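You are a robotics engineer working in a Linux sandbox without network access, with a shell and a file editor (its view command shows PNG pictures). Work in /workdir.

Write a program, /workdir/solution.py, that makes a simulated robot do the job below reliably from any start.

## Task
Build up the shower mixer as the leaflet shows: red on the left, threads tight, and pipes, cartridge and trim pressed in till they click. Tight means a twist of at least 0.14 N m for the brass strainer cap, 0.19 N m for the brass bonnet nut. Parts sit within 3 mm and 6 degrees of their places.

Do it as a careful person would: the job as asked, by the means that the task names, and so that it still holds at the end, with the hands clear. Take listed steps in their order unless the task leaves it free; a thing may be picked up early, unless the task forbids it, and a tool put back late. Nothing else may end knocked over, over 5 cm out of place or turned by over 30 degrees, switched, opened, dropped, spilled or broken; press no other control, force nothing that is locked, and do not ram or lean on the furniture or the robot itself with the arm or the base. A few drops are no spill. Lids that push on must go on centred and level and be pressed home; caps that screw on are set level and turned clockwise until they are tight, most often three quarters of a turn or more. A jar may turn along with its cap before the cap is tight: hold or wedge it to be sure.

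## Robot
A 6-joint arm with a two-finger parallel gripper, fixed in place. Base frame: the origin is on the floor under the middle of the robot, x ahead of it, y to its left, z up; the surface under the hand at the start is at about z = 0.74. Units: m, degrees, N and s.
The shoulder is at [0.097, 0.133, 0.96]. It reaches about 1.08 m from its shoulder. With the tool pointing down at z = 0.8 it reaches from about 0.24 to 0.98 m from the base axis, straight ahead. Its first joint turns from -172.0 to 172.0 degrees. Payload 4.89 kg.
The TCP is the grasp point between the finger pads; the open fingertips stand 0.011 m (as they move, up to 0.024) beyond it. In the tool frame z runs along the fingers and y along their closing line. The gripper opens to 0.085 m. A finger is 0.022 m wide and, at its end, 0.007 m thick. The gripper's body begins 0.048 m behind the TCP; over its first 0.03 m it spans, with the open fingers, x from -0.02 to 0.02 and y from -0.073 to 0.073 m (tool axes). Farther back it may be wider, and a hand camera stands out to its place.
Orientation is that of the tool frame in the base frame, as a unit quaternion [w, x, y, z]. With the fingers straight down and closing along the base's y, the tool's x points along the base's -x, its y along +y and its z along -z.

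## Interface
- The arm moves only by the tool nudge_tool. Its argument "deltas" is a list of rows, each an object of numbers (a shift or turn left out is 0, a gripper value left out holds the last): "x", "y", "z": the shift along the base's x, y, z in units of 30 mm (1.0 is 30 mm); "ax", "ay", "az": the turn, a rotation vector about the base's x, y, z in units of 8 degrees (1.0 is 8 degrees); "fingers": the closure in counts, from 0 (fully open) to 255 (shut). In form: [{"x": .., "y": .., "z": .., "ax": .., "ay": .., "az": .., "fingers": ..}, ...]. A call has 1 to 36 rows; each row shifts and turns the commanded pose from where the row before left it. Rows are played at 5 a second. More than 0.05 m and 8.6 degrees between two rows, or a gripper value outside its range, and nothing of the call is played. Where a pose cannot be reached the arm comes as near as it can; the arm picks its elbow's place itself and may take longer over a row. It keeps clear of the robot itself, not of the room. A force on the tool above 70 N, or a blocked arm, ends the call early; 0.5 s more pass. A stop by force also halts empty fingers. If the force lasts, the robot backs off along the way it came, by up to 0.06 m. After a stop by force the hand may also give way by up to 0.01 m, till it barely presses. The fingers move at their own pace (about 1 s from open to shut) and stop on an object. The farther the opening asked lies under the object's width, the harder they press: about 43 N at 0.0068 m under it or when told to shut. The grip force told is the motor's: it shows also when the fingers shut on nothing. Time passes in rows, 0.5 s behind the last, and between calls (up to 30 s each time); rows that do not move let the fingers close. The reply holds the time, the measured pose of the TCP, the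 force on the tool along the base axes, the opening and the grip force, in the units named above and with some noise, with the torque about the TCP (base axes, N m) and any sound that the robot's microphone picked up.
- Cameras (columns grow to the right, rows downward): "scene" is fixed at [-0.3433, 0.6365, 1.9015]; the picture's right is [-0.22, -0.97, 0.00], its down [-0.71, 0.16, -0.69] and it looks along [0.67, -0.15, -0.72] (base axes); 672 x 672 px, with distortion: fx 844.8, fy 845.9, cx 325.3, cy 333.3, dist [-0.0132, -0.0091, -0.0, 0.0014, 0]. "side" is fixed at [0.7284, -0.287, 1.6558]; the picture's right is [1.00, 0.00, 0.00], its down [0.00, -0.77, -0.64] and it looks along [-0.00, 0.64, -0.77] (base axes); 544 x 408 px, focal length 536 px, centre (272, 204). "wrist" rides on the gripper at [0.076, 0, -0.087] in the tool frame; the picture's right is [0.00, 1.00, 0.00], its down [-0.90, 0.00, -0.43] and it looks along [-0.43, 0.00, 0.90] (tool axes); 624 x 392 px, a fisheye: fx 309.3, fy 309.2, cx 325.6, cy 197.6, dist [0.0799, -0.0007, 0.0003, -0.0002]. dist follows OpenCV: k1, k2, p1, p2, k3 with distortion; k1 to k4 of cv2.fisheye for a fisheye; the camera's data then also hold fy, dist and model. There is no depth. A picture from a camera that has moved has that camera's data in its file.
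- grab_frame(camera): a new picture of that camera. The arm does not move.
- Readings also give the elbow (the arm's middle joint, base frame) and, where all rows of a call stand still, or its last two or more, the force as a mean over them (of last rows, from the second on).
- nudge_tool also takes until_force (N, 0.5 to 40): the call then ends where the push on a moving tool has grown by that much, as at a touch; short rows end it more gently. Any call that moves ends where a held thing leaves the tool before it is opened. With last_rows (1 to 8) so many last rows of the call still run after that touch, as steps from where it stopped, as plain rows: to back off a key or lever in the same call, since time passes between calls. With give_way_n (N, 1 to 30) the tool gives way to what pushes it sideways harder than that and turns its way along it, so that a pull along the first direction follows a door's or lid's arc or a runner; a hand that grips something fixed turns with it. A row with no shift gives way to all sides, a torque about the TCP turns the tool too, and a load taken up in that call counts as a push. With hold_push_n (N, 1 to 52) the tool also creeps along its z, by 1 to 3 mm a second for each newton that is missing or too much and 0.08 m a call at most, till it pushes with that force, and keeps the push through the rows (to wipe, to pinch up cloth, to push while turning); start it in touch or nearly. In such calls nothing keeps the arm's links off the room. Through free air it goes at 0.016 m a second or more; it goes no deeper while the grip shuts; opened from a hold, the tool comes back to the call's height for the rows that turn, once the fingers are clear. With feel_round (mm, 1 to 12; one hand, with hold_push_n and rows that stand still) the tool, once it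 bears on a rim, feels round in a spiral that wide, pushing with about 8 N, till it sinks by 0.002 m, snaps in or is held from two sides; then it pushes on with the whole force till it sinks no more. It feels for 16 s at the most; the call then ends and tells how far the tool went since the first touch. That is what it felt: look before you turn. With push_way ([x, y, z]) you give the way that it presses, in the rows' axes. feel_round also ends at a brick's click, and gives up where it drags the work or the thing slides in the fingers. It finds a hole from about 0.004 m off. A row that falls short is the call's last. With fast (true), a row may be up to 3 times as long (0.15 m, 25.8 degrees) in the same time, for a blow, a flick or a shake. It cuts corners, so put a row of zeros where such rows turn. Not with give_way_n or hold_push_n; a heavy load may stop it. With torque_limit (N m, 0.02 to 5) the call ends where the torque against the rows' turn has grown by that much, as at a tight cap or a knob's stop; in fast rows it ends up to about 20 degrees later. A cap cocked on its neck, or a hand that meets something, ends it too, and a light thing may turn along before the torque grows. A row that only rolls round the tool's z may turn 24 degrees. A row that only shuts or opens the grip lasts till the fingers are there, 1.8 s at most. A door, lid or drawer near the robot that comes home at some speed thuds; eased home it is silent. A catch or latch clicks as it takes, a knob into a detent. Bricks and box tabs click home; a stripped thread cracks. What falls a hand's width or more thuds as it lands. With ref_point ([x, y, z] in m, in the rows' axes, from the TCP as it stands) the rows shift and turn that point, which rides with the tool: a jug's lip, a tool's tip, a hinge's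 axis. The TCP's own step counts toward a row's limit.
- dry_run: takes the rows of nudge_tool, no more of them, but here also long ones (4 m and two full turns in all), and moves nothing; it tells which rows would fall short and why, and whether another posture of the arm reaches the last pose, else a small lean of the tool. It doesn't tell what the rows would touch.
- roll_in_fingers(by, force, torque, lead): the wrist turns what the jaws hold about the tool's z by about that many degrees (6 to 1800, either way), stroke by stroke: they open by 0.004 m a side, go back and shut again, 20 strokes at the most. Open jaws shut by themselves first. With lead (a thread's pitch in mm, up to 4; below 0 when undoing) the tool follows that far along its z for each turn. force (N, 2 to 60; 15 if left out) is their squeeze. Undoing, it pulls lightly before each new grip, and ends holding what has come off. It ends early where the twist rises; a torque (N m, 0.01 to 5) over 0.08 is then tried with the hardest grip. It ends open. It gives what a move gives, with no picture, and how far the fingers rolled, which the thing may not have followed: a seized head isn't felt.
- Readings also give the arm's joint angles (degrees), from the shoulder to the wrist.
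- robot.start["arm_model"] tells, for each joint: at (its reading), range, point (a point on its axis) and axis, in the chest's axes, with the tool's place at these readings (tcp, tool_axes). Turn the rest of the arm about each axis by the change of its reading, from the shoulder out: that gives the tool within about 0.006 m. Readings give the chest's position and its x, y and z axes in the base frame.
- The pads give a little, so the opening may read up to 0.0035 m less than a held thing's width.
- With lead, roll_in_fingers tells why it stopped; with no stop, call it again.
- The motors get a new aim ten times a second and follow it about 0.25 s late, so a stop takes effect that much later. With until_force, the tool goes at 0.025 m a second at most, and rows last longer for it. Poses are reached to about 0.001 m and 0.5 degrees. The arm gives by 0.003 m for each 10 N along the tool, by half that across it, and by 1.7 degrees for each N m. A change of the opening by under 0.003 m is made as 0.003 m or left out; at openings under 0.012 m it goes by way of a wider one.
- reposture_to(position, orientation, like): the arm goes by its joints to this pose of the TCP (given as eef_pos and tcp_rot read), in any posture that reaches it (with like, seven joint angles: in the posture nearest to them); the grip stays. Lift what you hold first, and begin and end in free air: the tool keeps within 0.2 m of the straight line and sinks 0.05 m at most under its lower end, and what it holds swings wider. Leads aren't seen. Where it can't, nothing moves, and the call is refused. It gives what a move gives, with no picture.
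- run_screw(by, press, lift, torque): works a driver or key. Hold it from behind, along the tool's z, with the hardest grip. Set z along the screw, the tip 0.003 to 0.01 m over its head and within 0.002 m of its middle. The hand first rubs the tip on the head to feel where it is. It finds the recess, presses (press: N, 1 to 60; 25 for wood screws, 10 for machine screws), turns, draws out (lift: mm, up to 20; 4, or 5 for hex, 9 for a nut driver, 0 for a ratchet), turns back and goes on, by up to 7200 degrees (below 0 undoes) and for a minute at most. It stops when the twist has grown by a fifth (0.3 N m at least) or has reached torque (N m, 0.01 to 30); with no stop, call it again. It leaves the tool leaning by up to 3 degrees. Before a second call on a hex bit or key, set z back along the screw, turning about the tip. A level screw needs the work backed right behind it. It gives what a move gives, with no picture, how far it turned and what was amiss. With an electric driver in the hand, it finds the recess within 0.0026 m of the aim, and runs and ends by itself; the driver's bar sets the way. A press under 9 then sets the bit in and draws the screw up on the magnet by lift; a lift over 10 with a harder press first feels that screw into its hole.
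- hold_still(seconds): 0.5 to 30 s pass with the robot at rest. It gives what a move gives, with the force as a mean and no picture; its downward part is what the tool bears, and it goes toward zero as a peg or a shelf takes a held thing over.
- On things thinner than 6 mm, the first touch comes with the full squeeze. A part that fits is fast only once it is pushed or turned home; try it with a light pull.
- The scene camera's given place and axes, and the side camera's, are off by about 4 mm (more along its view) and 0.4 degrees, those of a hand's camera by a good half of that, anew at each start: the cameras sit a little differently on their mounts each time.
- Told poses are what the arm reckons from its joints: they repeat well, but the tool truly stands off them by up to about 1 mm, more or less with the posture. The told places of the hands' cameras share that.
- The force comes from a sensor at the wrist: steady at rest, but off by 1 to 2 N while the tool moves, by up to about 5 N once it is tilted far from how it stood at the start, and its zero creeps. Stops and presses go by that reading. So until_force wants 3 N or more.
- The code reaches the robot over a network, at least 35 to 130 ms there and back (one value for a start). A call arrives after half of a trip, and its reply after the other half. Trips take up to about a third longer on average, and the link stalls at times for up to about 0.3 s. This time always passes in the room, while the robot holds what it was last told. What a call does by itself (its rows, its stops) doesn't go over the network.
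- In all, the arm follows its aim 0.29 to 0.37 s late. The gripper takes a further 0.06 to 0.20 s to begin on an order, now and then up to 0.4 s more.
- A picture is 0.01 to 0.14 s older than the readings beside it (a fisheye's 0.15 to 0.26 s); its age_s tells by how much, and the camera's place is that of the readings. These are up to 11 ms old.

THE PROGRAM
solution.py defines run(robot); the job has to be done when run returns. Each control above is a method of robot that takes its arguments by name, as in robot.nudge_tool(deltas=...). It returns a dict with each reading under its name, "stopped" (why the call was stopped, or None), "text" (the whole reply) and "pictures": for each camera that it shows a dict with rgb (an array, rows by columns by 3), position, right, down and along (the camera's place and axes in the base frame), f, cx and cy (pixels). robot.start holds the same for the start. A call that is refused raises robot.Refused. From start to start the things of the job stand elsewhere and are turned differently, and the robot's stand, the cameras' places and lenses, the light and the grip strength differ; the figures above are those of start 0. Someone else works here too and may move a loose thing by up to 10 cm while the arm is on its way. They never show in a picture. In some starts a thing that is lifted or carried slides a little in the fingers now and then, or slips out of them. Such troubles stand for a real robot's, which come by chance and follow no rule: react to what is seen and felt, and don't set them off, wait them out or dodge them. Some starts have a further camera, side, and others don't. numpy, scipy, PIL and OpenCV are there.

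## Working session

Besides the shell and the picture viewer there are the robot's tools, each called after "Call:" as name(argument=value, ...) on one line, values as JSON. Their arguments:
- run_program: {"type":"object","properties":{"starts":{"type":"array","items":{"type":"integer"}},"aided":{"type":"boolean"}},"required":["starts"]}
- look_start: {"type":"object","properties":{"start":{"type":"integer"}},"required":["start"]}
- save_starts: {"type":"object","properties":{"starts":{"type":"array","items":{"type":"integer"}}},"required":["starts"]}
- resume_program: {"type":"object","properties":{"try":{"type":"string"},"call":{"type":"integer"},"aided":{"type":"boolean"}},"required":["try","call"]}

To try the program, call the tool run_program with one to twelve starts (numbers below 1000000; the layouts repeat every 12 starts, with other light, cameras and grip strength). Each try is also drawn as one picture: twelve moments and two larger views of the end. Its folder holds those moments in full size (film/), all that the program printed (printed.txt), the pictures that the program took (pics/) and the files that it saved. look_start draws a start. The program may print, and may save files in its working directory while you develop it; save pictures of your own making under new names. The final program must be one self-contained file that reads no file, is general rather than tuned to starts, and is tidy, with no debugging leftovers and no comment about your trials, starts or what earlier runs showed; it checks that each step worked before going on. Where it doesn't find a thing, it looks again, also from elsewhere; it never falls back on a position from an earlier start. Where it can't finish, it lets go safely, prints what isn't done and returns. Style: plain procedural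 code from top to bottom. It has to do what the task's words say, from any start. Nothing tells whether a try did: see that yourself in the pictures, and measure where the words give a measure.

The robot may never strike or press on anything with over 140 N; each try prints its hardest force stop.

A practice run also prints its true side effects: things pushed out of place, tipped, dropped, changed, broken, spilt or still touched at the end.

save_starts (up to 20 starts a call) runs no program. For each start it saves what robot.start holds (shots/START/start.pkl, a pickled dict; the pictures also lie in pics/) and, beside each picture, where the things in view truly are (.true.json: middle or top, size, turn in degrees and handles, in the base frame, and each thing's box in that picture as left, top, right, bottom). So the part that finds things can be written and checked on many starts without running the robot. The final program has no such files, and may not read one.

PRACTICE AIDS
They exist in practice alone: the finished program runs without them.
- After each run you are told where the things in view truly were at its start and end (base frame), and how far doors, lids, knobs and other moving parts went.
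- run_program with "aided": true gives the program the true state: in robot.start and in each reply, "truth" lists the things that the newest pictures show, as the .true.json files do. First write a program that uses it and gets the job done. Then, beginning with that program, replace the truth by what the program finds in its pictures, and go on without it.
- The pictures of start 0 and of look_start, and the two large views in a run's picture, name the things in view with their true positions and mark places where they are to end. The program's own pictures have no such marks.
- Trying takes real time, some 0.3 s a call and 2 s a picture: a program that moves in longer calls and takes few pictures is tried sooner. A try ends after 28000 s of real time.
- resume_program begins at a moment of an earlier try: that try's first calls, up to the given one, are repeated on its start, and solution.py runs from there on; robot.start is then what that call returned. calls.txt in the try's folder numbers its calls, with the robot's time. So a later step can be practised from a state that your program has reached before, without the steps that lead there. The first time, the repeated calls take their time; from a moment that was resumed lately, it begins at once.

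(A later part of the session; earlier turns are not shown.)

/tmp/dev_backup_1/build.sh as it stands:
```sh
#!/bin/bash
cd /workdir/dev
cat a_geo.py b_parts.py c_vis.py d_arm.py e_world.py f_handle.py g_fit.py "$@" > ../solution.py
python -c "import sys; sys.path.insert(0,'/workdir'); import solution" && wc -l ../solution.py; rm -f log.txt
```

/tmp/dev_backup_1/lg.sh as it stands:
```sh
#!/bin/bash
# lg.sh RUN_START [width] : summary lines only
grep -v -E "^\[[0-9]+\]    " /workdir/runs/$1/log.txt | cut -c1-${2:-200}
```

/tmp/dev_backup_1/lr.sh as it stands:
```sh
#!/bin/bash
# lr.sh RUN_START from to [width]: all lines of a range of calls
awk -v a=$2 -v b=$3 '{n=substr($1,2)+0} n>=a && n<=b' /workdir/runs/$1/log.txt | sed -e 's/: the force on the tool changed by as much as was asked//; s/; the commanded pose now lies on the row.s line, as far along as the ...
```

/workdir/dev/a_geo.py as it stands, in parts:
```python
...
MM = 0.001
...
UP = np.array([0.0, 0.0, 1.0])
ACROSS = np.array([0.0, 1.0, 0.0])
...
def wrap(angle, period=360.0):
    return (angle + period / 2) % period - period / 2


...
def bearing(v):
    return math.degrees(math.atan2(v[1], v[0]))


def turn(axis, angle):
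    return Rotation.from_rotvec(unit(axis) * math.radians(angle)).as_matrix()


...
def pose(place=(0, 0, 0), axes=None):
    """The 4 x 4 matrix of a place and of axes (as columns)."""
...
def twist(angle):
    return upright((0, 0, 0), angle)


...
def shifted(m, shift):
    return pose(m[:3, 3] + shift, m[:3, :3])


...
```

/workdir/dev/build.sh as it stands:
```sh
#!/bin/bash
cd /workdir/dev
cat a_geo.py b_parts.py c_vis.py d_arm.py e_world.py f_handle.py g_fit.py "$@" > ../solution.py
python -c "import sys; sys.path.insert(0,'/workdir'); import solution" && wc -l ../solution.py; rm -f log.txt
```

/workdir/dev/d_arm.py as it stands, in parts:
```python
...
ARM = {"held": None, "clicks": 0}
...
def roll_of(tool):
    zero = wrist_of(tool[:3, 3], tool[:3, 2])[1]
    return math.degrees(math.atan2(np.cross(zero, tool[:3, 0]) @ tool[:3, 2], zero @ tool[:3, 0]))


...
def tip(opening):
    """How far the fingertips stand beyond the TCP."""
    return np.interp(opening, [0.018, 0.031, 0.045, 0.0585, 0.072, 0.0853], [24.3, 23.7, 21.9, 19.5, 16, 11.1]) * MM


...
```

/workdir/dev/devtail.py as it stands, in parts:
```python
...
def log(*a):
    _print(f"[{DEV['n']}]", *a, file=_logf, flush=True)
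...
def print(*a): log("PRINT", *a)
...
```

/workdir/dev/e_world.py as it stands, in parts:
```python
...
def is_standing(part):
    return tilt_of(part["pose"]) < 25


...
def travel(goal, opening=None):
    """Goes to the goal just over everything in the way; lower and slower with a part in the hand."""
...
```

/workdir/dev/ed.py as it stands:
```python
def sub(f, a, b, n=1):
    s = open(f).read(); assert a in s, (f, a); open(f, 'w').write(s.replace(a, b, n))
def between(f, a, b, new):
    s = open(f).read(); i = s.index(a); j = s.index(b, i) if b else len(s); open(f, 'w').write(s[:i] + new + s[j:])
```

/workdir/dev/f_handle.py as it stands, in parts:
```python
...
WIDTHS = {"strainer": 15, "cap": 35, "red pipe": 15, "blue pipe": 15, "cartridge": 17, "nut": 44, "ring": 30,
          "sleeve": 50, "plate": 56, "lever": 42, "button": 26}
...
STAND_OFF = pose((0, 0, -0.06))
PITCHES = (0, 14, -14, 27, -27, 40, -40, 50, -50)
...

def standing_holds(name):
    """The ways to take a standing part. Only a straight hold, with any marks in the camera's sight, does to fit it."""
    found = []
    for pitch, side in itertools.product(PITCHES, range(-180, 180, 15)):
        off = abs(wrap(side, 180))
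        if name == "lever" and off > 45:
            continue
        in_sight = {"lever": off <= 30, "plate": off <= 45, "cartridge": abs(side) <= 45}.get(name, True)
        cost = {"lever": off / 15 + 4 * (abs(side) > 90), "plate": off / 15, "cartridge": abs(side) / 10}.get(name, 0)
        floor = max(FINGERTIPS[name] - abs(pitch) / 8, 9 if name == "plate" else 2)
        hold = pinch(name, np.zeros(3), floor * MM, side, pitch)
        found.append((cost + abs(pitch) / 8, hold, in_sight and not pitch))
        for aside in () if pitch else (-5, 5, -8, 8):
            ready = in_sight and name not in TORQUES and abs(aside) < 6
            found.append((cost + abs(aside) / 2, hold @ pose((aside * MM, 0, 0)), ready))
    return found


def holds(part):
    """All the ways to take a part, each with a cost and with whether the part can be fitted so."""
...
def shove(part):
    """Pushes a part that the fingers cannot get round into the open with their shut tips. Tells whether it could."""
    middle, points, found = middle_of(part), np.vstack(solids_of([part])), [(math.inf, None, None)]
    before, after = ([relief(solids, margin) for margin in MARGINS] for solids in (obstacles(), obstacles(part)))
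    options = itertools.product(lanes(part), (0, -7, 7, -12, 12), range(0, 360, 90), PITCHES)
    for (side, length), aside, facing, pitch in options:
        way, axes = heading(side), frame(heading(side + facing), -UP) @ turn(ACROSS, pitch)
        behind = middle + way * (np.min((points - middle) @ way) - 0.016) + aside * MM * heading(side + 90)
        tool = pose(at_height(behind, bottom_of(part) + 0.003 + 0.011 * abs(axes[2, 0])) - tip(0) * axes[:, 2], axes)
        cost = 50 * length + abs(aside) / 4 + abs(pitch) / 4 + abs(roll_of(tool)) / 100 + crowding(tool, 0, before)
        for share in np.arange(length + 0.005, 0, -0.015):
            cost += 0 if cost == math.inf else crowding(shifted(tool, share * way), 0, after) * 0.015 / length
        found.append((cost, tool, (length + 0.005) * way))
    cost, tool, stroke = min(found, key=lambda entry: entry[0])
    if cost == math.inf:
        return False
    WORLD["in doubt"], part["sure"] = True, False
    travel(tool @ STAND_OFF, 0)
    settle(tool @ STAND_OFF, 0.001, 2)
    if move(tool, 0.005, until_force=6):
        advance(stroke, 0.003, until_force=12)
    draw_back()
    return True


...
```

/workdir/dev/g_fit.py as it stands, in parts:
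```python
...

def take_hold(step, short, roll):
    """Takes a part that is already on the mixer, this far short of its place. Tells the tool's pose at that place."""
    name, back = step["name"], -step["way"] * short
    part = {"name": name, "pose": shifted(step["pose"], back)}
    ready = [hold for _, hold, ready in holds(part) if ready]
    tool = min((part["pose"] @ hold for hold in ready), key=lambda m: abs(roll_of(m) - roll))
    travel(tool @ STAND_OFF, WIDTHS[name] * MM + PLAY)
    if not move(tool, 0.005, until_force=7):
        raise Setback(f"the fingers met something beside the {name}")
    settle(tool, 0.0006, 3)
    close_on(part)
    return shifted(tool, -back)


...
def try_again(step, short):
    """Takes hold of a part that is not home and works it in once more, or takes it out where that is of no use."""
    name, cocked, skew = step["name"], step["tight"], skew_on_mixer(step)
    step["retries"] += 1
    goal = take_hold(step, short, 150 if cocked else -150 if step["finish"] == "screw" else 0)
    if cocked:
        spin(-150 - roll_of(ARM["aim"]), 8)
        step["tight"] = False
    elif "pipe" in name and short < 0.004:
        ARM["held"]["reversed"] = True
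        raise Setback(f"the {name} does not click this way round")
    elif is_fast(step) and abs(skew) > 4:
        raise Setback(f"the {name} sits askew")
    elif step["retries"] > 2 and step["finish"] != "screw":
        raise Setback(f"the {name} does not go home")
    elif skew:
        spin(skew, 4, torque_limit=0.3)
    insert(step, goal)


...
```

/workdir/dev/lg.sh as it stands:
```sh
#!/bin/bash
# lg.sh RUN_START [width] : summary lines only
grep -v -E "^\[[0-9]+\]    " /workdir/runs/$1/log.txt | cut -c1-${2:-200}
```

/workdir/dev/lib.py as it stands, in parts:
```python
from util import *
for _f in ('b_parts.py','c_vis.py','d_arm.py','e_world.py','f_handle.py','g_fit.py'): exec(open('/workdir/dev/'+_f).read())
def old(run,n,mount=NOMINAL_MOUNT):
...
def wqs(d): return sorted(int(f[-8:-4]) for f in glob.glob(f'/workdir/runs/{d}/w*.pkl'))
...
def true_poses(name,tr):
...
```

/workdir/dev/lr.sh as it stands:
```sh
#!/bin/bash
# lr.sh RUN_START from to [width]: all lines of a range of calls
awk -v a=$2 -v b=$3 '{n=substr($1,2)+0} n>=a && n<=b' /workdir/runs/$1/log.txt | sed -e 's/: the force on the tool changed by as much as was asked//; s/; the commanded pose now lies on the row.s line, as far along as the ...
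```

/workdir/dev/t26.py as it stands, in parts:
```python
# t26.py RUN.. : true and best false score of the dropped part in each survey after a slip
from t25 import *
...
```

```bash
cd /workdir/dev; ./lr.sh 026_start96 664 713 170 | cut -c1-150; grep -h "skew lever" ../runs/02[56]_*/log.txt | awk '{print $4, $NF}' | tr '\n' ';' | cut -c1-1500
```

```text
[664]  n4 until_force=15 t 1315.1 [317.9,-121.7,42.8] F [-0.1,-0.1,-2.3] Mz -0.01 op 41.9 55.6 q7 -134.1
[665]  n26 t 1321.1 [0.4,-0.3,202.8] F [0.2,0.1,-1.9] Mz 0.01 op 41.9 54.9 q7 -15.0
[666]    pic 666
[666] grip lever q 0.31 seen [-0.2,-0.0,-1.1] [-0.0,0.4,-1.7] taken [0.0,-0.0,0.0] true-own [-0.3,-0.0,0.4] tilt 1 dyaw 0.5
[667]  n2 t 1322.3 [0.4,-0.2,202.4] F [0.1,0.4,-1.7] Mz 0.02 op 41.9 55.5 q7 -14.4
[668]  n3 t 1323.6 [-0.1,-1.0,202.5] F [-0.4,0.1,-2.2] Mz 0.03 op 41.9 54.7 q7 -14.6
[669]  n3 t 1324.9 [0.3,-0.3,202.1] F [-0.6,-0.4,-2.9] Mz 0.01 op 41.9 54.8 q7 -14.9
[670]  n3 t 1326.2 [0.3,-0.3,202.1] F [-1.4,0.1,-2.1] Mz 0.02 op 41.9 54.8 q7 -14.5
[671]    . hold_s seconds=0.5 t 1327.2 [0.3,-0.3,202.2] F [-1.1,0.2,-2.1] Mz 0.03 op 41.9 55.2 q7 -14.5
[672]  n16 until_force=7 t 1331.2 [0.5,-0.1,174.4] F [-0.6,-0.2,-0.9] Mz 0.02 op 41.6 54.4 q7 -14.5
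[672] slid 2.2
[673]    . hold_s seconds=0.5 t 1332.2 [0.5,-0.1,174.4] F [-0.5,-0.1,-1.0] Mz 0.02 op 41.6 53.8 q7 -14.5
[674]  n2 t 1333.7 [0.5,-0.1,173.4] F [-0.5,-0.1,-0.6] Mz 0.03 op 53.1 0.0 q7 -14.5
[675]  n5 t 1335.4 [0.4,-0.3,223.5] F [-0.1,-0.1,-1.5] Mz -0.01 op 53.1 0.0 q7 -14.5
[676]  n5 t 1337.8 [-0.7,-0.2,204.7] F [-0.2,-0.1,-0.2] Mz 0.03 op 19.2 0.2 q7 -15.2
[677]  n3 t 1339.0 [-0.0,0.5,204.6] F [-0.5,-0.2,-0.4] Mz 0.01 op 19.2 0.1 q7 -15.4
[678]    . hold_s seconds=0.5 t 1340.1 [-0.0,0.5,204.6] F [-0.2,-0.4,-0.5] Mz 0.02 op 19.2 0.0 q7 -15.4
[679]    pic 679
[679] skew lever 4.6 true-own [-0.5,-3.4,-2.0] tilt 0 dyaw 4.9
[680]  n10 until_force=5 t 1342.4 [-0.0,0.8,193.6] F [-0.3,0.1,-0.1] Mz 0.04 op 19.2 0.0 q7 -15.4 stopped in row 8
[681]  n4 t 1343.9 [0.3,-1.2,214.1] F [-1.3,-0.1,-1.7] Mz -0.01 op 19.2 0.0 q7 -15.4
[681] FELT lever 1.3 fast False t 1344
[682]    pic 682
[682] skew lever 4.7 true-own [-0.5,-3.4,-2.0] tilt 0 dyaw 4.9
[683]  n7 t 1346.1 [1.8,3.4,233.8] F [-0.8,-0.6,-1.1] Mz 0.01 op 53.1 0.0 q7 -0.3
[684]  n13 until_force=7 t 1349.4 [1.6,3.8,173.4] F [-0.1,-0.2,-0.2] Mz 0.04 op 53.1 0.0 q7 -0.3
[685]  n3 t 1350.7 [1.1,4.5,173.8] F [-0.8,-0.3,-0.7] Mz 0.01 op 53.1 0.0 q7 -0.7
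[686]  n2 t 1352.4 [1.2,4.6,173.8] F [-0.7,-0.2,-0.6] Mz 0.02 op 38.7 54.5 q7 -0.7
[687]  n2 torque_limit=0.3 t 1353.5 [1.6,4.5,173.8] F [0.1,-0.0,-0.3] Mz 0.02 op 38.7 55.5 q7 4.1
[688]    . hold_s seconds=0.5 t 1354.5 [1.6,4.5,173.8] F [0.2,0.0,-0.3] Mz 0.02 op 38.7 55.2 q7 4.0
[689]  n2 until_force=7 t 1355.7 [1.6,4.5,173.8] F [0.0,0.3,-0.5] Mz 0.02 op 38.7 55.4 q7 4.0
[689] slid 1.5
[690]    . hold_s seconds=0.5 t 1356.7 [1.6,4.5,173.8] F [0.1,0.1,-0.3] Mz 0.03 op 38.7 55.4 q7 4.0
[691]  n2 t 1358.2 [1.6,4.5,173.8] F [-0.2,0.1,-0.3] Mz 0.03 op 53.1 0.1 q7 4.0
[692]  n5 t 1359.9 [0.9,4.8,223.3] F [0.1,-0.4,-1.7] Mz 0.01 op 53.1 0.0 q7 4.1
[693]  n7 t 1362.6 [-0.1,0.5,204.0] F [-0.6,-0.2,-0.9] Mz 0.04 op 19.2 0.0 q7 -15.3
[694]    . hold_s seconds=0.5 t 1363.7 [-0.1,0.5,204.1] F [-0.6,-0.3,-0.9] Mz 0.04 op 19.2 0.0 q7 -15.3
[695]    pic 695
[695] skew lever 2.9 true-own [0.2,-1.3,-2.0] tilt 0 dyaw 2.9
[696]  n10 until_force=5 t 1366.1 [-0.1,0.5,193.6] F [-0.1,0.0,-0.8] Mz 0.03 op 19.2 0.0 q7 -15.3 stopped in row 8
[697]  n4 t 1367.6 [-0.1,0.5,214.4] F [-0.8,-0.4,-1.1] Mz -0.01 op 19.2 0.0 q7 -15.3
[697] FELT lever 1.3 fast False t 1368
[698]    pic 698
[698] skew lever 3.0 true-own [-0.5,-2.0,-2.0] tilt 0 dyaw 2.9
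[699]  n7 t 1369.9 [1.1,4.3,233.6] F [-0.5,0.0,-1.0] Mz 0.0 op 53.1 0.0 q7 -0.4
[700]  n13 until_force=7 t 1373.2 [1.1,4.8,173.7] F [-0.7,0.3,-1.0] Mz 0.03 op 53.1 0.1 q7 -0.4
[701]  n2 t 1374.8 [1.3,4.8,173.9] F [-0.5,0.5,-0.7] Mz 0.03 op 38.7 54.4 q7 -0.4
[702]  n1 torque_limit=0.3 t 1375.7 [1.6,4.9,173.9] F [-0.3,0.4,-0.5] Mz 0.04 op 38.7 54.6 q7 2.3
[703]    . hold_s seconds=0.5 t 1376.8 [1.5,4.8,173.9] F [-0.2,0.6,-0.5] Mz 0.04 op 38.7 54.6 q7 2.3
[704]  n2 until_force=7 t 1377.9 [1.6,4.9,173.9] F [-0.6,0.3,1.9] Mz 0.03 op 38.7 55.4 q7 2.3
[704] slid 1.6
[705]    . hold_s seconds=0.5 t 1379.0 [1.6,4.9,173.9] F [-0.5,0.4,2.0] Mz 0.03 op 38.7 55.1 q7 2.3
[706]  n2 t 1380.5 [0.9,4.2,173.0] F [-0.4,0.4,-0.2] Mz 0.02 op 53.1 0.1 q7 2.4
[707]  n5 t 1382.2 [1.1,4.1,223.2] F [-0.1,0.5,-1.3] Mz 0.01 op 53.1 0.2 q7 2.3
[708]  n7 t 1384.9 [0.3,0.6,204.3] F [-0.0,0.1,-0.9] Mz 0.02 op 19.2 0.0 q7 -15.2
[709]    . hold_s seconds=0.5 t 1386.0 [0.3,0.5,204.4] F [0.0,0.1,-0.8] Mz 0.02 op 19.2 0.1 q7 -15.2
[710]    pic 710
[710] skew lever 4.4 true-own [0.2,-2.7,-1.0] tilt 0 dyaw 4.9
[711]  n10 until_force=5 t 1388.3 [0.5,0.6,193.4] F [-0.4,0.1,-0.1] Mz 0.05 op 19.2 0.1 q7 -15.2 stopped in row 8
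[712]  n4 t 1389.8 [-0.1,-0.5,214.6] F [-0.8,-0.1,-1.5] Mz 0.01 op 19.2 0.2 q7 -15.5
[712] FELT lever 1.1 fast False t 1390
[713]    pic 713
[713] skew lever 4.5 true-own [0.2,-2.7,-1.0] tilt 0 dyaw 4.9
10.3 10.1;9.9 10.1;9.8 10.1;0.2 1.1;0.1 1.1;10.3 10.0;10.3 10.0;10.3 10.0;0.3 0.0;0.4 0.0;-8.3 -7.0;-7.9 -8.0;0.2 -0.0;-0.6 -0.0;-7.7 -8.0;-8.2 -8.0;-8.1 -8.0;0.5 1.0;0.7 1.0;9.7 9.8;9.8 9.8;9.8 9.8;0.2 0.8;0.8 0.8;-8.3 -7.9;-8.6 -7.9;0.7 1.1;0.2 1.1;10.3 9.8;10.5 9.8;-4.2 -3.2;-3.8 -3.2;0.6 0.8;0.5 0.8;10.0 10.3;10.3 10.3;10.3 10.3;0.2 1.3;0.2 1.3;0.6 0.7;0.8 0.7;0.8 0.9;0.8 0.9;1.9 -0.2;-0.0 -0.2;0.4 -0.2;0.1 -0.2;0.3 0.2;0.0 0.2;0.2 0.9;0.2 0.9;0.7 1.0;0.6 1.0;1.1 1.2;0.7 1.2;-0.5 -0.2;-0.3 -0.2;-0.8 -0.0;-0.2 -0.0;-1.5 -1.2;-1.4 -1.2;4.6 4.9;4.7 4.9;2.9 2.9;3.0 2.9;4.4 4.9;4.5 4.9;-0.1 -0.1;-0.3 -0.1;
```

```bash
cd /workdir/dev; cat > t40.py <<'E'
from lib import *
import os,collections
E=collections.defaultdict(list)
for d in sorted(os.listdir('/workdir/runs')):
    if not d[:3].isdigit() or int(d[:3])<16: continue
    last=None
    for n in wqs(d):
        p=pickle.load(open(f'/workdir/runs/{d}/w{n:04d}.pkl','rb'))
        if not p.get('held') or not p.get('truth'): continue
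        name=p['held']['name']
        if 'pipe' in name: continue
        T=true_poses(name,p['truth'])
        if not T: continue
        G=p['tool']@p['held']['grip']
        T=min(T,key=lambda T:np.linalg.norm(T[:3,3]-G[:3,3]))
        if np.linalg.norm(T[:3,3]-G[:3,3])>0.006 or T[2,2]<.9: continue
        if last==(name,n-2): last=(name,n);continue
        last=(name,n)
        E[name].append((round(wrap(bearing(p['tool'][:3,0])-bearing(T[:3,0]),90)),round(p['opening']*1000,1),round(wrap(bearing(p['tool'][:3,0])-bearing(G[:3,0]),90))))
for k,v in E.items():
    if k in('lever','plate','cartridge'): print(k,' '.join(f'{c}>{a}:{b}' for a,b,c in sorted(v)))
    else: print(k,' '.join(f'{a}:{b}' for a,b,c in sorted(v)[::1+len(v)//30]))
E
python t40.py
```

```text
strainer -45:14.8 -42:14.7 -42:14.8 -40:14.8 -38:14.8 -26:15.2 -22:14.8 -20:14.8 -19:14.8 -10:14.8 -4:15.2 -3:15.4 -1:15.2 3:15.1 7:15.2 9:14.7 10:14.9 15:14.9 21:14.8 31:15.1 32:15.1 34:15.2 35:15.1 42:14.7 45:14.7
cap -45:33.9 -37:32.3 -31:35.3 -30:35.1 -30:35.2 -30:35.3 -29:35.1 -27:32.8 -16:33.9 -15:33.6 -15:34.0 -14:33.7 -5:34.8 -2:32.8 -1:32.8 0:32.9 0:35.3 1:35.1 6:34.8 15:33.9 22:34.8 29:35.2 30:35.2 31:35.3 36:34.9
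cartridge 45>-44:16.4 45>-43:16.3 45>-43:16.5 -45>-42:16.3 0>-1:16.8 -1>0:16.8 0>0:16.8 0>1:16.8 15>13:16.5 15>14:16.3 15>14:16.3 15>14:16.4 15>14:16.4 15>14:16.4 15>16:16.4 15>16:16.4 15>17:16.5 15>18:16.4 15>19:16.4 30>26:16.8 30>27:16.8 30>27:16.8 30>27:16.9 30>28:16.8 30>28:16.8 30>29:16.8 30>29:16.8 30>30:16.7 30>30:16.8 30>30:16.8 30>30:16.8 30>30:16.8 30>30:16.9 30>31:16.7 30>31:16.7 30>31:16.8 30>31:16.8 30>31:16.9 30>32:16.8 30>32:16.8 30>32:16.8 30>32:16.8 30>33:16.7 30>33:16.8 30>35:16.8
nut -44:42.9 -43:43.2 -32:44.4 -15:42.8 -14:42.8 -13:43.2 -3:44.3 1:44.4 7:43.9 13:43.2 17:43.2 19:43.6 20:43.7 22:44.0 23:44.1 26:44.4 28:44.5 33:44.3
ring -42:29.0 -38:29.5 -31:30.0 -29:29.9 -29:30.0 -24:29.6 -15:28.8 -6:29.5 -6:29.7 -1:30.0 7:29.6 20:29.5 23:29.6 23:29.6 23:29.7 27:30.0 30:30.0 44:28.8
sleeve -27:49.5 -27:49.7 -25:49.9 -25:50.2 -22:50.0 -21:50.0 -13:49.3 0:49.9 1:50.0 1:50.0 5:49.6 9:49.3 12:49.2 19:50.0 21:50.0 27:49.9
plate 0>-3:56.8 0>-2:56.7 0>-1:56.8 0>-1:56.9 0>0:56.7 0>0:56.7 0>0:56.7 0>0:56.7 0>0:56.7 0>0:56.7 0>0:56.7 0>0:56.8 0>0:56.8 0>0:56.8 0>0:56.8 0>0:56.8 0>0:56.8 0>0:56.8 0>0:56.8 0>0:56.8 0>0:56.8 0>0:56.8 0>0:56.8 0>0:56.9 0>0:56.9 0>0:56.9 0>0:57.0 0>1:56.7 0>1:56.7 0>1:56.8 0>1:56.8 0>1:56.8 0>1:57.0 0>2:56.7 30>33:56.0
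lever -30>-40:41.6 -15>-24:38.7 -15>-24:38.8 -15>-24:38.9 -30>-22:38.7 0>-9:41.8 -15>-8:41.7 0>-2:42.0 0>-2:42.0 0>-2:42.1 0>-1:41.9 0>-1:41.9 0>-1:42.0 0>-1:42.0 0>-1:42.0 0>0:41.9 0>0:41.9 0>0:41.9 0>0:42.0 0>0:42.0 0>0:42.0 0>0:42.0 0>0:42.0 0>0:42.0 0>0:42.0 0>0:42.1 0>1:41.8 0>1:41.9 0>1:42.0 0>1:42.0 0>1:42.0 0>1:42.0 0>1:42.0 0>1:42.1 0>1:42.1 0>1:42.1 0>1:42.2 0>2:41.8 0>2:42.0 0>2:42.1 0>3:42.0 0>8:41.6 15>14:40.7 15>15:40.4
button -42:26.0 -25:26.0 -25:26.1 -17:25.5 -17:25.6 -13:25.6 -12:25.5 -5:25.6 -1:26.0 9:25.6 25:26.0 30:25.7 34:25.5 35:25.5 43:26.0 44:25.9
```

```bash
cd /workdir/dev; cat > e.py <<'E'
from ed import *
between('f_handle.py','def standing_holds(name):','        floor = max(','''def standing_holds(name):
    """The ways to take a standing part. Only a straight hold, with any marks in the camera's sight, does to fit it.

    The lever's hub has eight sides, and only on its flats does it not turn in the fingers.
    """
    found = []
    for pitch, side in itertools.product(PITCHES, np.arange(-180, 180, 22.5 if name == "lever" else 15)):
        off = abs(wrap(side, 180))
        if name == "lever" and off > 45:
            continue
        true = {"lever": off == 22.5, "plate": off <= 45, "cartridge": abs(side) <= 45}.get(name, True)
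        cost = {"lever": 4 * (abs(side) > 90) + (not true), "plate": off / 15, "cartridge": abs(side) / 10}.get(name, 0)
''')
sub('f_handle.py','hold, in_sight and not pitch))','hold, true and not pitch))')
sub('f_handle.py','ready = in_sight and name','ready = true and name')
s=open('f_handle.py').read().replace(' true = ',' sound = ').replace('not true)','not sound)').replace('true and','sound and');open('f_handle.py','w').write(s)
sub('f_handle.py','''        cost = {"lever": 4 * (abs(side) > 90) + (not sound), "plate": off / 15, "cartridge": abs(side) / 10}.get(name, 0)
''','''        cost = {"lever": 4 * (abs(side) > 90) + 1 - sound, "plate": off / 15, "cartridge": abs(side) / 10}.get(name, 0)
''')
between('g_fit.py','def take_hold(','    travel(tool @ STAND_OFF','''def take_hold(step, short, skew, roll):
    """Takes a part that is on the mixer, this far short of its place and this askew. Tells the tool's pose at home."""
    name, back = step["name"], -step["way"] * short
    part = {"name": name, "pose": shifted(step["pose"], back) @ twist(skew)}
    options = [(cost, hold) for cost, hold, ready in holds(part) if ready]
    hold = min(options, key=lambda entry: entry[0] + abs(roll_of(part["pose"] @ entry[1]) - roll) / 15)[1]
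    tool = part["pose"] @ hold
''')
sub('g_fit.py','    return shifted(tool, -back)','    return step["pose"] @ hold')
sub('g_fit.py','take_hold(step, short, 150 if','take_hold(step, short, skew, 150 if')
E
python e.py; awk 'length>120 {print FILENAME":"FNR": "length}' [a-g]_*.py; sed -n '/^def standing_holds/,/^def holds/p' f_handle.py; sed -n '/^def take_hold/,/^def screw/p' g_fit.py; cat xskew.py xdrop.py
```

```text
def standing_holds(name):
    """The ways to take a standing part. Only a straight hold, with any marks in the camera's sight, does to fit it.

    The lever's hub has eight sides, and only on its flats does it not turn in the fingers.
    """
    found = []
    for pitch, side in itertools.product(PITCHES, np.arange(-180, 180, 22.5 if name == "lever" else 15)):
        off = abs(wrap(side, 180))
        if name == "lever" and off > 45:
            continue
        sound = {"lever": off == 22.5, "plate": off <= 45, "cartridge": abs(side) <= 45}.get(name, True)
        cost = {"lever": 4 * (abs(side) > 90) + 1 - sound, "plate": off / 15, "cartridge": abs(side) / 10}.get(name, 0)
        floor = max(FINGERTIPS[name] - abs(pitch) / 8, 9 if name == "plate" else 2)
        hold = pinch(name, np.zeros(3), floor * MM, side, pitch)
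        found.append((cost + abs(pitch) / 8, hold, sound and not pitch))
        for aside in () if pitch else (-5, 5, -8, 8):
            ready = sound and name not in TORQUES and abs(aside) < 6
            found.append((cost + abs(aside) / 2, hold @ pose((aside * MM, 0, 0)), ready))
    return found


def holds(part):
def take_hold(step, short, skew, roll):
    """Takes a part that is on the mixer, this far short of its place and this askew. Tells the tool's pose at home."""
    name, back = step["name"], -step["way"] * short
    part = {"name": name, "pose": shifted(step["pose"], back) @ twist(skew)}
    options = [(cost, hold) for cost, hold, ready in holds(part) if ready]
    hold = min(options, key=lambda entry: entry[0] + abs(roll_of(part["pose"] @ entry[1]) - roll) / 15)[1]
    tool = part["pose"] @ hold
    travel(tool @ STAND_OFF, WIDTHS[name] * MM + PLAY)
    if not move(tool, 0.005, until_force=7):
        raise Setback(f"the fingers met something beside the {name}")
    settle(tool, 0.0006, 3)
    close_on(part)
    return step["pose"] @ hold


def screw(step, rest):

# practice: the plate and the lever are set on askew; the lever is sometimes pressed askew
_rng3 = np.random.default_rng()
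_off = {"plate": float(_rng3.choice([-9, 7])), "lever": float(_rng3.choice([-10, 8]))}
_blind = [_rng3.random() < 0.6]
_check_grip = check_grip
def check_grip():
    _check_grip()
    off = _off.pop(ARM["held"]["name"], 0)
    if off: log("FORCED SKEW", off, _blind); ARM["held"]["grip"] = ARM["held"]["grip"] @ twist(off)
_skew_on_mixer = skew_on_mixer
def skew_on_mixer(step):
    s = _skew_on_mixer(step)
    if step["name"] == "lever" and _blind[0]:
        _blind[0] = False; return 0
    return s
_try_again = try_again
def try_again(step, short):
    try: _try_again(step, short)
    except Setback:
        if step["name"] == "lever" and ARM["held"] and not DEV.get("twisted"):
            DEV["twisted"] = True; log("FORCED TWIST")
            for a in (2, 2, 2, -6, -2, -2, -2, 6): spin(a, 2); take_picture(); log("FORCED", _true("lever", step["pose"]))
        raise

# forced drops for practice: each part is let go once on its way to the mixer
_rng = np.random.default_rng()
_dropped = {k for k in range(13) if _rng.random() > 0.55}
def _tamper(kw):
    part, rows = ARM["held"], kw["deltas"]
    if not (part and DEV.get("carrying")) or len(WORLD["fitted"]) in _dropped or len(rows) < 5 or part["name"] in SPARE: return kw
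    p = ARM["tool"][:3, 3] + 0.03 * np.cumsum([[r["x"], r["y"], r["z"]] for r in rows], 0)
    q = apply(np.linalg.inv(WORLD["body"]), p)
    over = (abs(q[:, 0]) < 0.15) & (abs(q[:, 1]) < 0.11)
    ks = [k for k in range(1, len(rows) - 1) if over[min(k + 1, len(rows) - 1)] == OVER]
    if not ks: return kw
    k = int(_rng.choice(ks)); _dropped.add(len(WORLD["fitted"]))
    rows = [dict(r) for r in rows[:k + 3]]
    rows[k]["fingers"] = float(255 * (1 - (part["width"] + 0.008) / FULL_OPEN))
    rows = rows[:31] + [dict(x=0.0)] * 2 + [dict(fingers=255.0)] * 2
    log("FORCED DROP", part["name"], "at", np.round(q[k] * 1000).astype(int).tolist())
    return dict(kw, deltas=rows)
DEV["tamper"] = _tamper
_bring = bring
def bring(step):
    DEV["carrying"] = True
    try: return _bring(step)
    finally: DEV["carrying"] = False
OVER = False
SPARE = ()
```

```bash
cd /workdir/dev; python - <<'E'
s=open('xskew.py').read();open('xskew.py','w').write(s[:s.index('_try_again = ')])
E
cat > xcock.py <<'E'

# practice: some parts sit tilted in the fingers without the program knowing
_rng4 = np.random.default_rng()
_tilts = {n: float(_rng4.choice([-1, 1]) * _rng4.uniform(5, 10)) for n in ("strainer", "cap", "nut", "ring", "sleeve", "button") if n in ("cap", "nut") or _rng4.random() < 0.6}
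_pick_up = pick_up
def pick_up(part, hold):
    a = _tilts.pop(part["name"], 0) if abs(hold[2, 2]) > 0.999 and is_standing(part) else 0
    if not a: return _pick_up(part, hold)
    log("FORCED TILT", part["name"], round(a, 1))
    pivot = pose((0, 0, tip(WIDTHS[part["name"]] * MM) - 0.006))
    t = pivot @ pose(axes=turn(ACROSS, a)) @ np.linalg.inv(pivot)
    _pick_up(part, shifted(hold @ t, 0.001 * UP))
    ARM["held"]["grip"] = t @ ARM["held"]["grip"]
E
./build.sh devtail.py xskew.py xcock.py
```

```text
1648 ../solution.py
```

Call:
run_program(starts=[97,98,99,100,101,102], aided=true)

```text
start 97: the program ran to its end; ended at 1438 s after 722 calls; force stops 0; side effects: none; picture: runs/027_start97/film.png
truly, at the start (base frame, m): inlet strainer middle [0.511, 0.608, 0.76], turned 45.0 degrees; inlet strainer middle [0.476, 0.376, 0.76], turned 93.0 degrees; red limit ring middle [0.808, 0.48, 0.746], turned 100.0 degrees; chrome sleeve middle [0.828, 0.171, 0.77], turned 147.0 degrees; red supply pipe middle [0.379, 0.691, 0.748], turned -115.0 degrees; brass strainer cap middle [0.636, 0.514, 0.753], turned 119.0 degrees; blue supply pipe middle [0.794, 0.35, 0.748], turned -171.0 degrees; brass strainer cap middle [0.404, 0.462, 0.753], turned 153.0 degrees; valve cartridge middle [0.312, 0.632, 0.753], turned -100.0 degrees; brass bonnet nut middle [0.614, 0.265, 0.749], turned 139.0 degrees; chrome trim plate middle [0.402, 0.778, 0.763], turned 53.0 degrees; shower lever middle [0.872, 0.398, 0.755], turned -116.0 degrees; white lever button middle [0.683, 0.485, 0.748], turned -59.0 degrees
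truly, at the end (base frame, m): inlet strainer middle [0.491, 0.513, 0.812], turned 41.0 degrees; inlet strainer middle [0.584, 0.42, 0.812], turned 91.0 degrees; red limit ring middle [0.538, 0.467, 0.856], turned 109.0 degrees; chrome sleeve middle [0.538, 0.467, 0.845], turned 176.0 degrees; red supply pipe middle [0.432, 0.572, 0.796], turned 171.0 degrees; brass strainer cap middle [0.584, 0.42, 0.825], turned -55.0 degrees; blue supply pipe middle [0.643, 0.361, 0.796], turned -137.0 degrees; brass strainer cap middle [0.491, 0.513, 0.825], turned -62.0 degrees; valve cartridge middle [0.539, 0.468, 0.845], turned -42.0 degrees; brass bonnet nut middle [0.537, 0.467, 0.841], turned -42.0 degrees; chrome trim plate middle [0.537, 0.467, 0.858], turned -45.0 degrees; shower lever middle [0.515, 0.444, 0.893], turned -45.0 degrees; white lever button middle [0.538, 0.467, 0.91], turned -72.0 degrees; leaflet middle [0.766, 0.73, 0.873], turned -47.0 degrees

start 98: the program ran to its end; ended at 1467 s after 716 calls; force stops 0; side effects: none; picture: runs/027_start98/film.png
truly, at the start (base frame, m): inlet strainer middle [0.307, 0.689, 0.76], turned 116.0 degrees; inlet strainer middle [0.686, 0.506, 0.76], turned -26.0 degrees; red limit ring middle [0.727, 0.378, 0.746], turned -46.0 degrees; chrome sleeve middle [0.854, 0.163, 0.77], turned 170.0 degrees; red supply pipe middle [0.346, 0.599, 0.748], turned -130.0 degrees; brass strainer cap middle [0.5, 0.642, 0.753], turned 40.0 degrees; blue supply pipe middle [0.606, 0.335, 0.748], turned -151.0 degrees; brass strainer cap middle [0.818, 0.416, 0.753], turned -38.0 degrees; valve cartridge middle [0.201, 0.797, 0.753], turned -28.0 degrees; brass bonnet nut middle [0.414, 0.444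, 0.749], turned -67.0 degrees; chrome trim plate middle [0.39, 0.932, 0.758], turned 123.0 degrees; shower lever middle [0.708, 0.264, 0.755], turned -66.0 degrees; white lever button middle [0.876, 0.403, 0.748], turned 32.0 degrees
truly, at the end (base frame, m): inlet strainer middle [0.619, 0.456, 0.812], turned 56.0 degrees; inlet strainer middle [0.527, 0.549, 0.812], turned -20.0 degrees; red limit ring middle [0.572, 0.503, 0.856], turned -54.0 degrees; chrome sleeve middle [0.572, 0.503, 0.845], turned -159.0 degrees; red supply pipe middle [0.467, 0.608, 0.796], turned 89.0 degrees; brass strainer cap middle [0.526, 0.549, 0.825], turned 161.0 degrees; blue supply pipe middle [0.678, 0.397, 0.796], turned -140.0 degrees; brass strainer cap middle [0.619, 0.456, 0.825], turned 128.0 degrees; valve cartridge middle [0.574, 0.504, 0.845], turned -46.0 degrees; brass bonnet nut middle [0.573, 0.502, 0.841], turned 84.0 degrees; chrome trim plate middle [0.573, 0.502, 0.858], turned -45.0 degrees; shower lever middle [0.55, 0.48, 0.893], turned -45.0 degrees; white lever button middle [0.573, 0.502, 0.91], turned 49.0 degrees; leaflet middle [0.803, 0.737, 0.873], turned -50.0 degrees

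start 99: the program ran to its end; ended at 1316 s after 680 calls; force stops 0; side effects: none; picture: runs/027_start99/film.png
truly, at the start (base frame, m): inlet strainer middle [0.26, 0.744, 0.76], turned -57.0 degrees; inlet strainer middle [0.616, 0.606, 0.76], turned 131.0 degrees; red limit ring middle [0.712, 0.228, 0.746], turned -165.0 degrees; chrome sleeve middle [0.774, 0.474, 0.77], turned 119.0 degrees; red supply pipe middle [0.347, 0.708, 0.748], turned -101.0 degrees; brass strainer cap middle [0.387, 0.448, 0.753], turned 135.0 degrees; blue supply pipe middle [0.615, 0.443, 0.748], turned -171.0 degrees; brass strainer cap middle [0.67, 0.501, 0.753], turned -180.0 degrees; valve cartridge middle [0.153, 0.682, 0.753], turned 117.0 degrees; brass bonnet nut middle [0.552, 0.289, 0.749], turned 169.0 degrees; chrome trim plate middle [0.306, 0.986, 0.759], turned -65.0 degrees; shower lever middle [0.519, 0.147, 0.755], turned -1.0 degrees; white lever button middle [0.541, 0.631, 0.748], turned 21.0 degrees
truly, at the end (base frame, m): inlet strainer middle [0.513, 0.491, 0.812], turned -86.0 degrees; inlet strainer middle [0.42, 0.584, 0.812], turned 139.0 degrees; red limit ring middle [0.466, 0.537, 0.856], turned -132.0 degrees; chrome sleeve middle [0.467, 0.537, 0.845], turned 141.0 degrees; red supply pipe middle [0.361, 0.643, 0.796], turned 49.0 degrees; brass strainer cap middle [0.42, 0.584, 0.825], turned 32.0 degrees; blue supply pipe middle [0.572, 0.432, 0.796], turned -135.0 degrees; brass strainer cap middle [0.513, 0.491, 0.825], turned -15.0 degrees; valve cartridge middle [0.468, 0.539, 0.845], turned -44.0 degrees; brass bonnet nut middle [0.467, 0.537, 0.841], turned -4.0 degrees; chrome trim plate middle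 [0.467, 0.537, 0.858], turned -47.0 degrees; shower lever middle [0.444, 0.515, 0.893], turned -45.0 degrees; white lever button middle [0.467, 0.537, 0.91], turned 15.0 degrees; leaflet middle [0.69, 0.786, 0.873], turned -44.0 degrees

start 100: the program ran to its end; ended at 1318 s after 637 calls; force stops 0; side effects: none; picture: runs/027_start100/film.png
truly, at the start (base frame, m): inlet strainer middle [0.364, 0.478, 0.76], turned 13.0 degrees; inlet strainer middle [0.676, 0.616, 0.76], turned 165.0 degrees; red limit ring middle [0.74, 0.324, 0.746], turned 8.0 degrees; chrome sleeve middle [0.501, 0.422, 0.77], turned 54.0 degrees; red supply pipe middle [0.406, 0.787, 0.748], turned -132.0 degrees; brass strainer cap middle [0.434, 0.673, 0.753], turned -47.0 degrees; blue supply pipe middle [0.712, 0.517, 0.748], turned -131.0 degrees; brass strainer cap middle [0.855, 0.274, 0.753], turned -71.0 degrees; valve cartridge middle [0.159, 0.701, 0.753], turned -146.0 degrees; brass bonnet nut middle [0.628, 0.35, 0.749], turned -72.0 degrees; chrome trim plate middle [0.398, 0.965, 0.757], turned -92.0 degrees; shower lever middle [0.821, 0.41, 0.755], turned -9.0 degrees; white lever button middle [0.599, 0.683, 0.748], turned -59.0 degrees
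truly, at the end (base frame, m): inlet strainer middle [0.491, 0.585, 0.812], turned 13.0 degrees; inlet strainer middle [0.584, 0.491, 0.812], turned 161.0 degrees; red limit ring middle [0.538, 0.537, 0.856], turned 30.0 degrees; chrome sleeve middle [0.538, 0.537, 0.845], turned 62.0 degrees; red supply pipe middle [0.432, 0.643, 0.796], turned -140.0 degrees; brass strainer cap middle [0.491, 0.584, 0.825], turned 59.0 degrees; blue supply pipe middle [0.643, 0.432, 0.796], turned -135.0 degrees; brass strainer cap middle [0.584, 0.491, 0.825], turned 116.0 degrees; valve cartridge middle [0.539, 0.539, 0.845], turned -44.0 degrees; brass bonnet nut middle [0.537, 0.537, 0.841], turned 113.0 degrees; chrome trim plate middle [0.537, 0.537, 0.858], turned -44.0 degrees; shower lever middle [0.515, 0.515, 0.893], turned -45.0 degrees; white lever button middle [0.538, 0.538, 0.91], turned -64.0 degrees; leaflet middle [0.781, 0.782, 0.873], turned -45.0 degrees

start 101: the program ran to its end; ended at 1356 s after 682 calls; force stops 0; side effects: none; picture: runs/027_start101/film.png
truly, at the start (base frame, m): inlet strainer middle [0.316, 0.504, 0.76], turned -96.0 degrees; inlet strainer middle [0.5, 0.355, 0.76], turned -18.0 degrees; red limit ring middle [0.593, 0.352, 0.746], turned -144.0 degrees; chrome sleeve middle [0.908, 0.258, 0.77], turned 15.0 degrees; red supply pipe middle [0.297, 0.725, 0.748], turned -138.0 degrees; brass strainer cap middle [0.193, 0.684, 0.753], turned 10.0 degrees; blue supply pipe middle [0.708, 0.362, 0.748], turned -166.0 degrees; brass strainer cap middle [0.659, 0.443, 0.753], turned 4.0 degrees; valve cartridge middle [0.271, 0.542, 0.753], turned 144.0 degrees; brass bonnet nut middle [0.734,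 0.475, 0.749], turned -136.0 degrees; chrome trim plate middle [0.264, 0.885, 0.757], turned 176.0 degrees; shower lever middle [0.779, 0.262, 0.755], turned -51.0 degrees; white lever button middle [0.491, 0.22, 0.748], turned 32.0 degrees; trim plate rest middle [0.375, 0.834, 0.746], turned -48.0 degrees
truly, at the end (base frame, m): inlet strainer middle [0.454, 0.549, 0.812], turned -101.0 degrees; inlet strainer middle [0.549, 0.456, 0.812], turned -12.0 degrees; red limit ring middle [0.502, 0.503, 0.856], turned -132.0 degrees; chrome sleeve middle [0.502, 0.502, 0.845], turned 42.0 degrees; red supply pipe middle [0.396, 0.608, 0.796], turned -141.0 degrees; brass strainer cap middle [0.549, 0.456, 0.825], turned 128.0 degrees; blue supply pipe middle [0.607, 0.397, 0.796], turned 52.0 degrees; brass strainer cap middle [0.455, 0.549, 0.825], turned -143.0 degrees; valve cartridge middle [0.504, 0.504, 0.845], turned -44.0 degrees; brass bonnet nut middle [0.502, 0.502, 0.841], turned 31.0 degrees; chrome trim plate middle [0.502, 0.502, 0.858], turned -45.0 degrees; shower lever middle [0.48, 0.48, 0.894], turned -45.0 degrees; white lever button middle [0.503, 0.503, 0.91], turned 57.0 degrees; leaflet middle [0.744, 0.686, 0.873], turned -44.0 degrees

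start 102: the program ran to its end; ended at 1193 s after 625 calls; force stops 0; side effects: none; picture: runs/027_start102/film.png
truly, at the start (base frame, m): inlet strainer middle [0.316, 0.566, 0.76], turned 151.0 degrees; inlet strainer middle [0.591, 0.215, 0.76], turned 114.0 degrees; red limit ring middle [0.758, 0.541, 0.746], turned -63.0 degrees; chrome sleeve middle [0.801, 0.471, 0.77], turned -128.0 degrees; red supply pipe middle [0.482, 0.635, 0.748], turned -142.0 degrees; brass strainer cap middle [0.688, 0.608, 0.753], turned 50.0 degrees; blue supply pipe middle [0.773, 0.299, 0.748], turned -128.0 degrees; brass strainer cap middle [0.743, 0.061, 0.753], turned -122.0 degrees; valve cartridge middle [0.261, 0.659, 0.753], turned 94.0 degrees; brass bonnet nut middle [0.643, 0.169, 0.749], turned 67.0 degrees; chrome trim plate middle [0.45, 0.916, 0.759], turned 80.0 degrees; shower lever middle [0.951, 0.363, 0.755], turned 17.0 degrees; white lever button middle [0.64, 0.658, 0.748], turned -167.0 degrees
truly, at the end (base frame, m): inlet strainer middle [0.562, 0.514, 0.812], turned 132.0 degrees; inlet strainer middle [0.655, 0.42, 0.812], turned 131.0 degrees; red limit ring middle [0.608, 0.467, 0.856], turned -62.0 degrees; chrome sleeve middle [0.608, 0.467, 0.845], turned -123.0 degrees; red supply pipe middle [0.503, 0.572, 0.796], turned 173.0 degrees; brass strainer cap middle [0.561, 0.513, 0.825], turned -135.0 degrees; blue supply pipe middle [0.714, 0.361, 0.796], turned 51.0 degrees; brass strainer cap middle [0.655, 0.42, 0.825], turned 80.0 degrees; valve cartridge middle [0.61, 0.468, 0.845], turned -43.0 degrees; brass bonnet nut middle [0.608, 0.467, 0.841], turned -100.0 degrees; chrome trim plate middle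 [0.608, 0.467, 0.858], turned -46.0 degrees; shower lever middle [0.586, 0.444, 0.893], turned -45.0 degrees; white lever button middle [0.609, 0.467, 0.91], turned -177.0 degrees; leaflet middle [0.848, 0.706, 0.873], turned -45.0 degrees
```

```bash
cd /workdir/dev; for n in 97 98 99 100 101 102; do echo "== $n"; grep -E "PRINT|RAKE|notch|Trace|Error|FORCED" ../runs/027_start$n/log.txt | cut -c1-150 | sed 's/FORCED //' | tr '\n' ';'; echo; grep -E "screwed" ../runs/027_start$n/log.txt | awk '{printf "%s/%s ", $3,$5}'; grep FELT ../runs/027_start$n/log.txt | sed -E 's/.*FELT //; s/ fast (.).*/\1/; s/red |blue //' | awk '{printf "%s ", $2}'; echo; grep -E "skew (lever|plate)" ../runs/027_start$n/log.txt | awk '{printf "%s ", $4}'; echo;  grep -E "grip (cap|nut)" ../runs/027_start$n/log.txt | sed -E 's/.*grip (...).*true-own/\1/' | tr '\n' ';'; echo; done
```

```text
== 97
[74] TILT cap 8.9;[124] PRINT Fitting the cap: the fingers did not get hold of the cap.;[374] TILT nut -8.7;[440] TILT ring -6.4;[473] TILT sleeve 8.0;[527] SKEW -9.0 [False];[600] SKEW -10.0 [False];[646] TILT button -7.5;[651] PRINT Fitting the button: the fingers met something on their way to the button.;
True/0.22 True/0.23 True/0.29 -0.4F -0.3F 0.1T -0.1T 0.1T 0.3T 0.4T 0.2T 0.1F 0.4F 1.4F -0.4T 1.2F -0.1T -0.3T 
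9.2 9.9 0.3 -0.0 10.2 10.3 0.2 0.1 
cap [-0.4, 0.2, 0.5] tilt 9;cap [0.6, -0.3, 0.4] tilt 0;nut [-0.5, 0.2, -0.5] tilt 8;
== 98
[32] TILT strainer 9.6;[79] TILT cap -7.1;[87] PRINT Fitting the cap: the cap slipped out of the fingers.;[381] TILT nut -9.3;[480] TILT sleeve 7.8;[545] SKEW 7.0 [False];[598] SKEW -10.0 [False];[642] TILT button 6.6;[643] PRINT Fitting the button: the arm was stopped on its way.;
True/0.23 True/0.21 True/0.3 -0.0F -0.0F 0.1T 0.2T 0.3T 0.4T 0.0T 0.5T 0.5F 0.5F 1.7F -0.3T 1.6F 0.4T 0.4T 
-8.2 -8.0 0.3 0.3 10.6 10.2 0.2 -0.2 
cap [0.3, 0.6, -0.4] tilt 0;cap [0.8, 0.7, 0.3] tilt 0;nut [0.3, 0.7, 0.5] tilt 9;
== 99
[80] TILT cap -9.4;[314] TILT nut -9.1;[455] TILT button -5.8;[493] SKEW -9.0 [True];[561] SKEW -10.0 [True];[593] PRINT Fitting the lever: the lever sits askew.;
True/0.22 True/0.23 True/0.31 -0.1F -0.2F -0.0T 0.2T 0.1T 0.5T -0.2T 0.4T 0.2F 0.3F 1.2F 0.1T 0.5T 0.3T -0.1T 
9.2 10.1 -2.2 -2.1 9.9 9.8 9.9 0.0 0.3 
cap [1.5, 0.3, 0.1] tilt 10;cap [-0.4, -0.3, -0.4] tilt 0;nut [0.1, -0.0, -0.3] tilt 9;
== 100
[32] TILT strainer -5.7;[82] TILT cap 5.4;[209] PRINT Fitting the blue pipe: the fingers met something on their way to the blue pipe.;[346] TILT nut -5.9;[443] TILT sleeve -8.3;[506] SKEW 7.0 [False];[562] SKEW -10.0 [False];
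True/0.21 True/0.22 True/0.3 -1.1F -1.2F -1.1T -1.1T 0.4T 0.1T 0.0T -0.5T -0.9F -0.8F 0.3F -0.8T 1.4F -1.0T -1.1T 
-8.2 -7.6 0.8 0.7 10.3 10.4 0.1 0.7 
cap [-0.6, -0.4, -0.3] tilt 5;cap [0.3, -0.7, 0.4] tilt 0;nut [0.4, -0.4, 0.1] tilt 6;
== 101
[32] TILT strainer 8.5;[79] TILT cap -5.4;[316] TILT nut -6.7;[379] TILT ring -9.5;[416] TILT sleeve -5.2;[477] SKEW 7.0 [True];[549] SKEW -10.0 [True];[580] PRINT Fitting the lever: the lever sits askew.;[637] TILT button -9.6;
True/0.22 True/0.24 True/0.28 -1.5F -1.3F -1.4T -1.2T -0.0T 0.0T -0.8T -1.1T -1.1F -0.9F -0.8F -0.8T -1.1T -1.2T -0.8T 
-6.8 -6.5 0.2 0.3 10.7 10.5 10.5 -0.7 -0.3 
cap [0.3, -0.2, 0.3] tilt 5;cap [1.4, -0.1, -0.2] tilt 1;nut [-0.4, -0.6, -0.2] tilt 7;
== 102
[32] TILT strainer -5.8;[85] TILT cap -6.8;[314] TILT nut -7.4;[373] TILT ring -5.6;[476] SKEW -9.0 [False];[543] SKEW -10.0 [False];[590] TILT button -5.5;
True/0.21 True/0.22 True/0.28 -0.1F -0.4F -0.1T -0.1T 0.3T -0.0T -0.1T 0.3T 0.1F 0.5F 1.1F -0.7T 1.4F 0.2T -0.1T 
9.0 9.9 -1.3 -1.1 10.3 10.2 -0.0 -0.0 
cap [0.5, -0.3, 0.3] tilt 7;cap [-0.4, 0.0, -0.4] tilt 0;nut [0.5, 0.4, 0.4] tilt 7;
```

```bash
cd /workdir/dev; ./lr.sh 027_start98 642 645 420; ./lr.sh 027_start100 205 209 200;  ./lr.sh 027_start97 649 651 200; ./lg.sh 027_start100 | awk '{n=substr($1,2)+0} n>=209 && n<=250'
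```

```text
[642]    pic 642
[642] skew lever -0.2 true-own [0.3,-0.1,0.0] tilt 0 dyaw 0.1
[642] FORCED TILT button 6.6
[642] PICK button [285,145,8] tilt 7 roll 3
[643]  n13 t 1337.5 [279.3,123.6,100.7] F [0.1,-1.2,-0.3] Mz 0.0 op 37.2 0.0 q7 2.9 out of reach,approached as far as the arm can: row 11 (row 11: joint 3 at its end (1 is at the shoulder); short by 0.027 m and 0.0 degrees)
[643] PRINT Fitting the button: the arm was stopped on its way.
[644]  n2 t 1338.8 [279.2,123.5,100.7] F [0.0,-1.0,-0.2] Mz 0.0 op 43.1 0.1 q7 2.9
[645]  n6 t 1340.8 [273.2,101.8,170.8] F [0.6,-0.4,-0.2] Mz -0.01 op 43.1 0.0 q7 2.6
[205]    pic 205
[205] refine blue pipe q 0.65 moved 0.5mm 0.4deg true-own [1.0,0.6,-1.0] tilt 90
[206]  n2 t 476.6 [145.1,109.8,85.8] F [-0.4,0.0,1.6] Mz 0.0 op 26.0 0.1 q7 69.3
[207]  n3 t 478.0 [144.4,108.9,85.9] F [-0.1,0.5,1.1] Mz 0.0 op 26.0 0.0 q7 68.9
[208]  n3 t 479.4 [143.3,108.4,85.6] F [-0.1,0.0,1.2] Mz 0.0 op 26.0 0.1 q7 68.7
[209]  n14 until_force=7 t 483.0 [143.3,109.8,32.7] F [0.1,1.5,3.4] Mz 0.0 op 26.0 0.0 q7 68.8 stopped in row 14
[209] PRINT Fitting the blue pipe: the fingers met something on their way to the blue pipe.
[649]  n2 t 1306.0 [93.8,105.4,91.9] F [-0.1,-1.3,-0.3] Mz -0.02 op 37.2 0.1 q7 -34.0
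[650]  n3 t 1307.3 [93.0,105.1,92.9] F [-0.3,-1.0,-0.5] Mz -0.01 op 37.2 0.0 q7 -33.4
[651]  n13 until_force=7 t 1310.0 [91.9,110.3,54.7] F [1.6,0.8,-0.4] Mz -0.05 op 37.2 0.0 q7 -33.1 stopped in row 10
[651] PRINT Fitting the button: the fingers met something on their way to the button.
[209] PRINT Fitting the blue pipe: the fingers met something on their way to the blue pipe.
[235] SURVEY missing [] found [('blue pipe', [187, 62, 7], 90)] []
[243] EXAM blue pipe [186, 62, 8] tilt 90 q 0.55 true-own [0.4, -0.1, -0.5] tilt 90
[243] PICK blue pipe [186, 62, 8] tilt 0 roll 78
[245] refine blue pipe q 0.58 moved 0.5mm 0.4deg true-own [0.7, 0.5, -0.7] tilt 90
```

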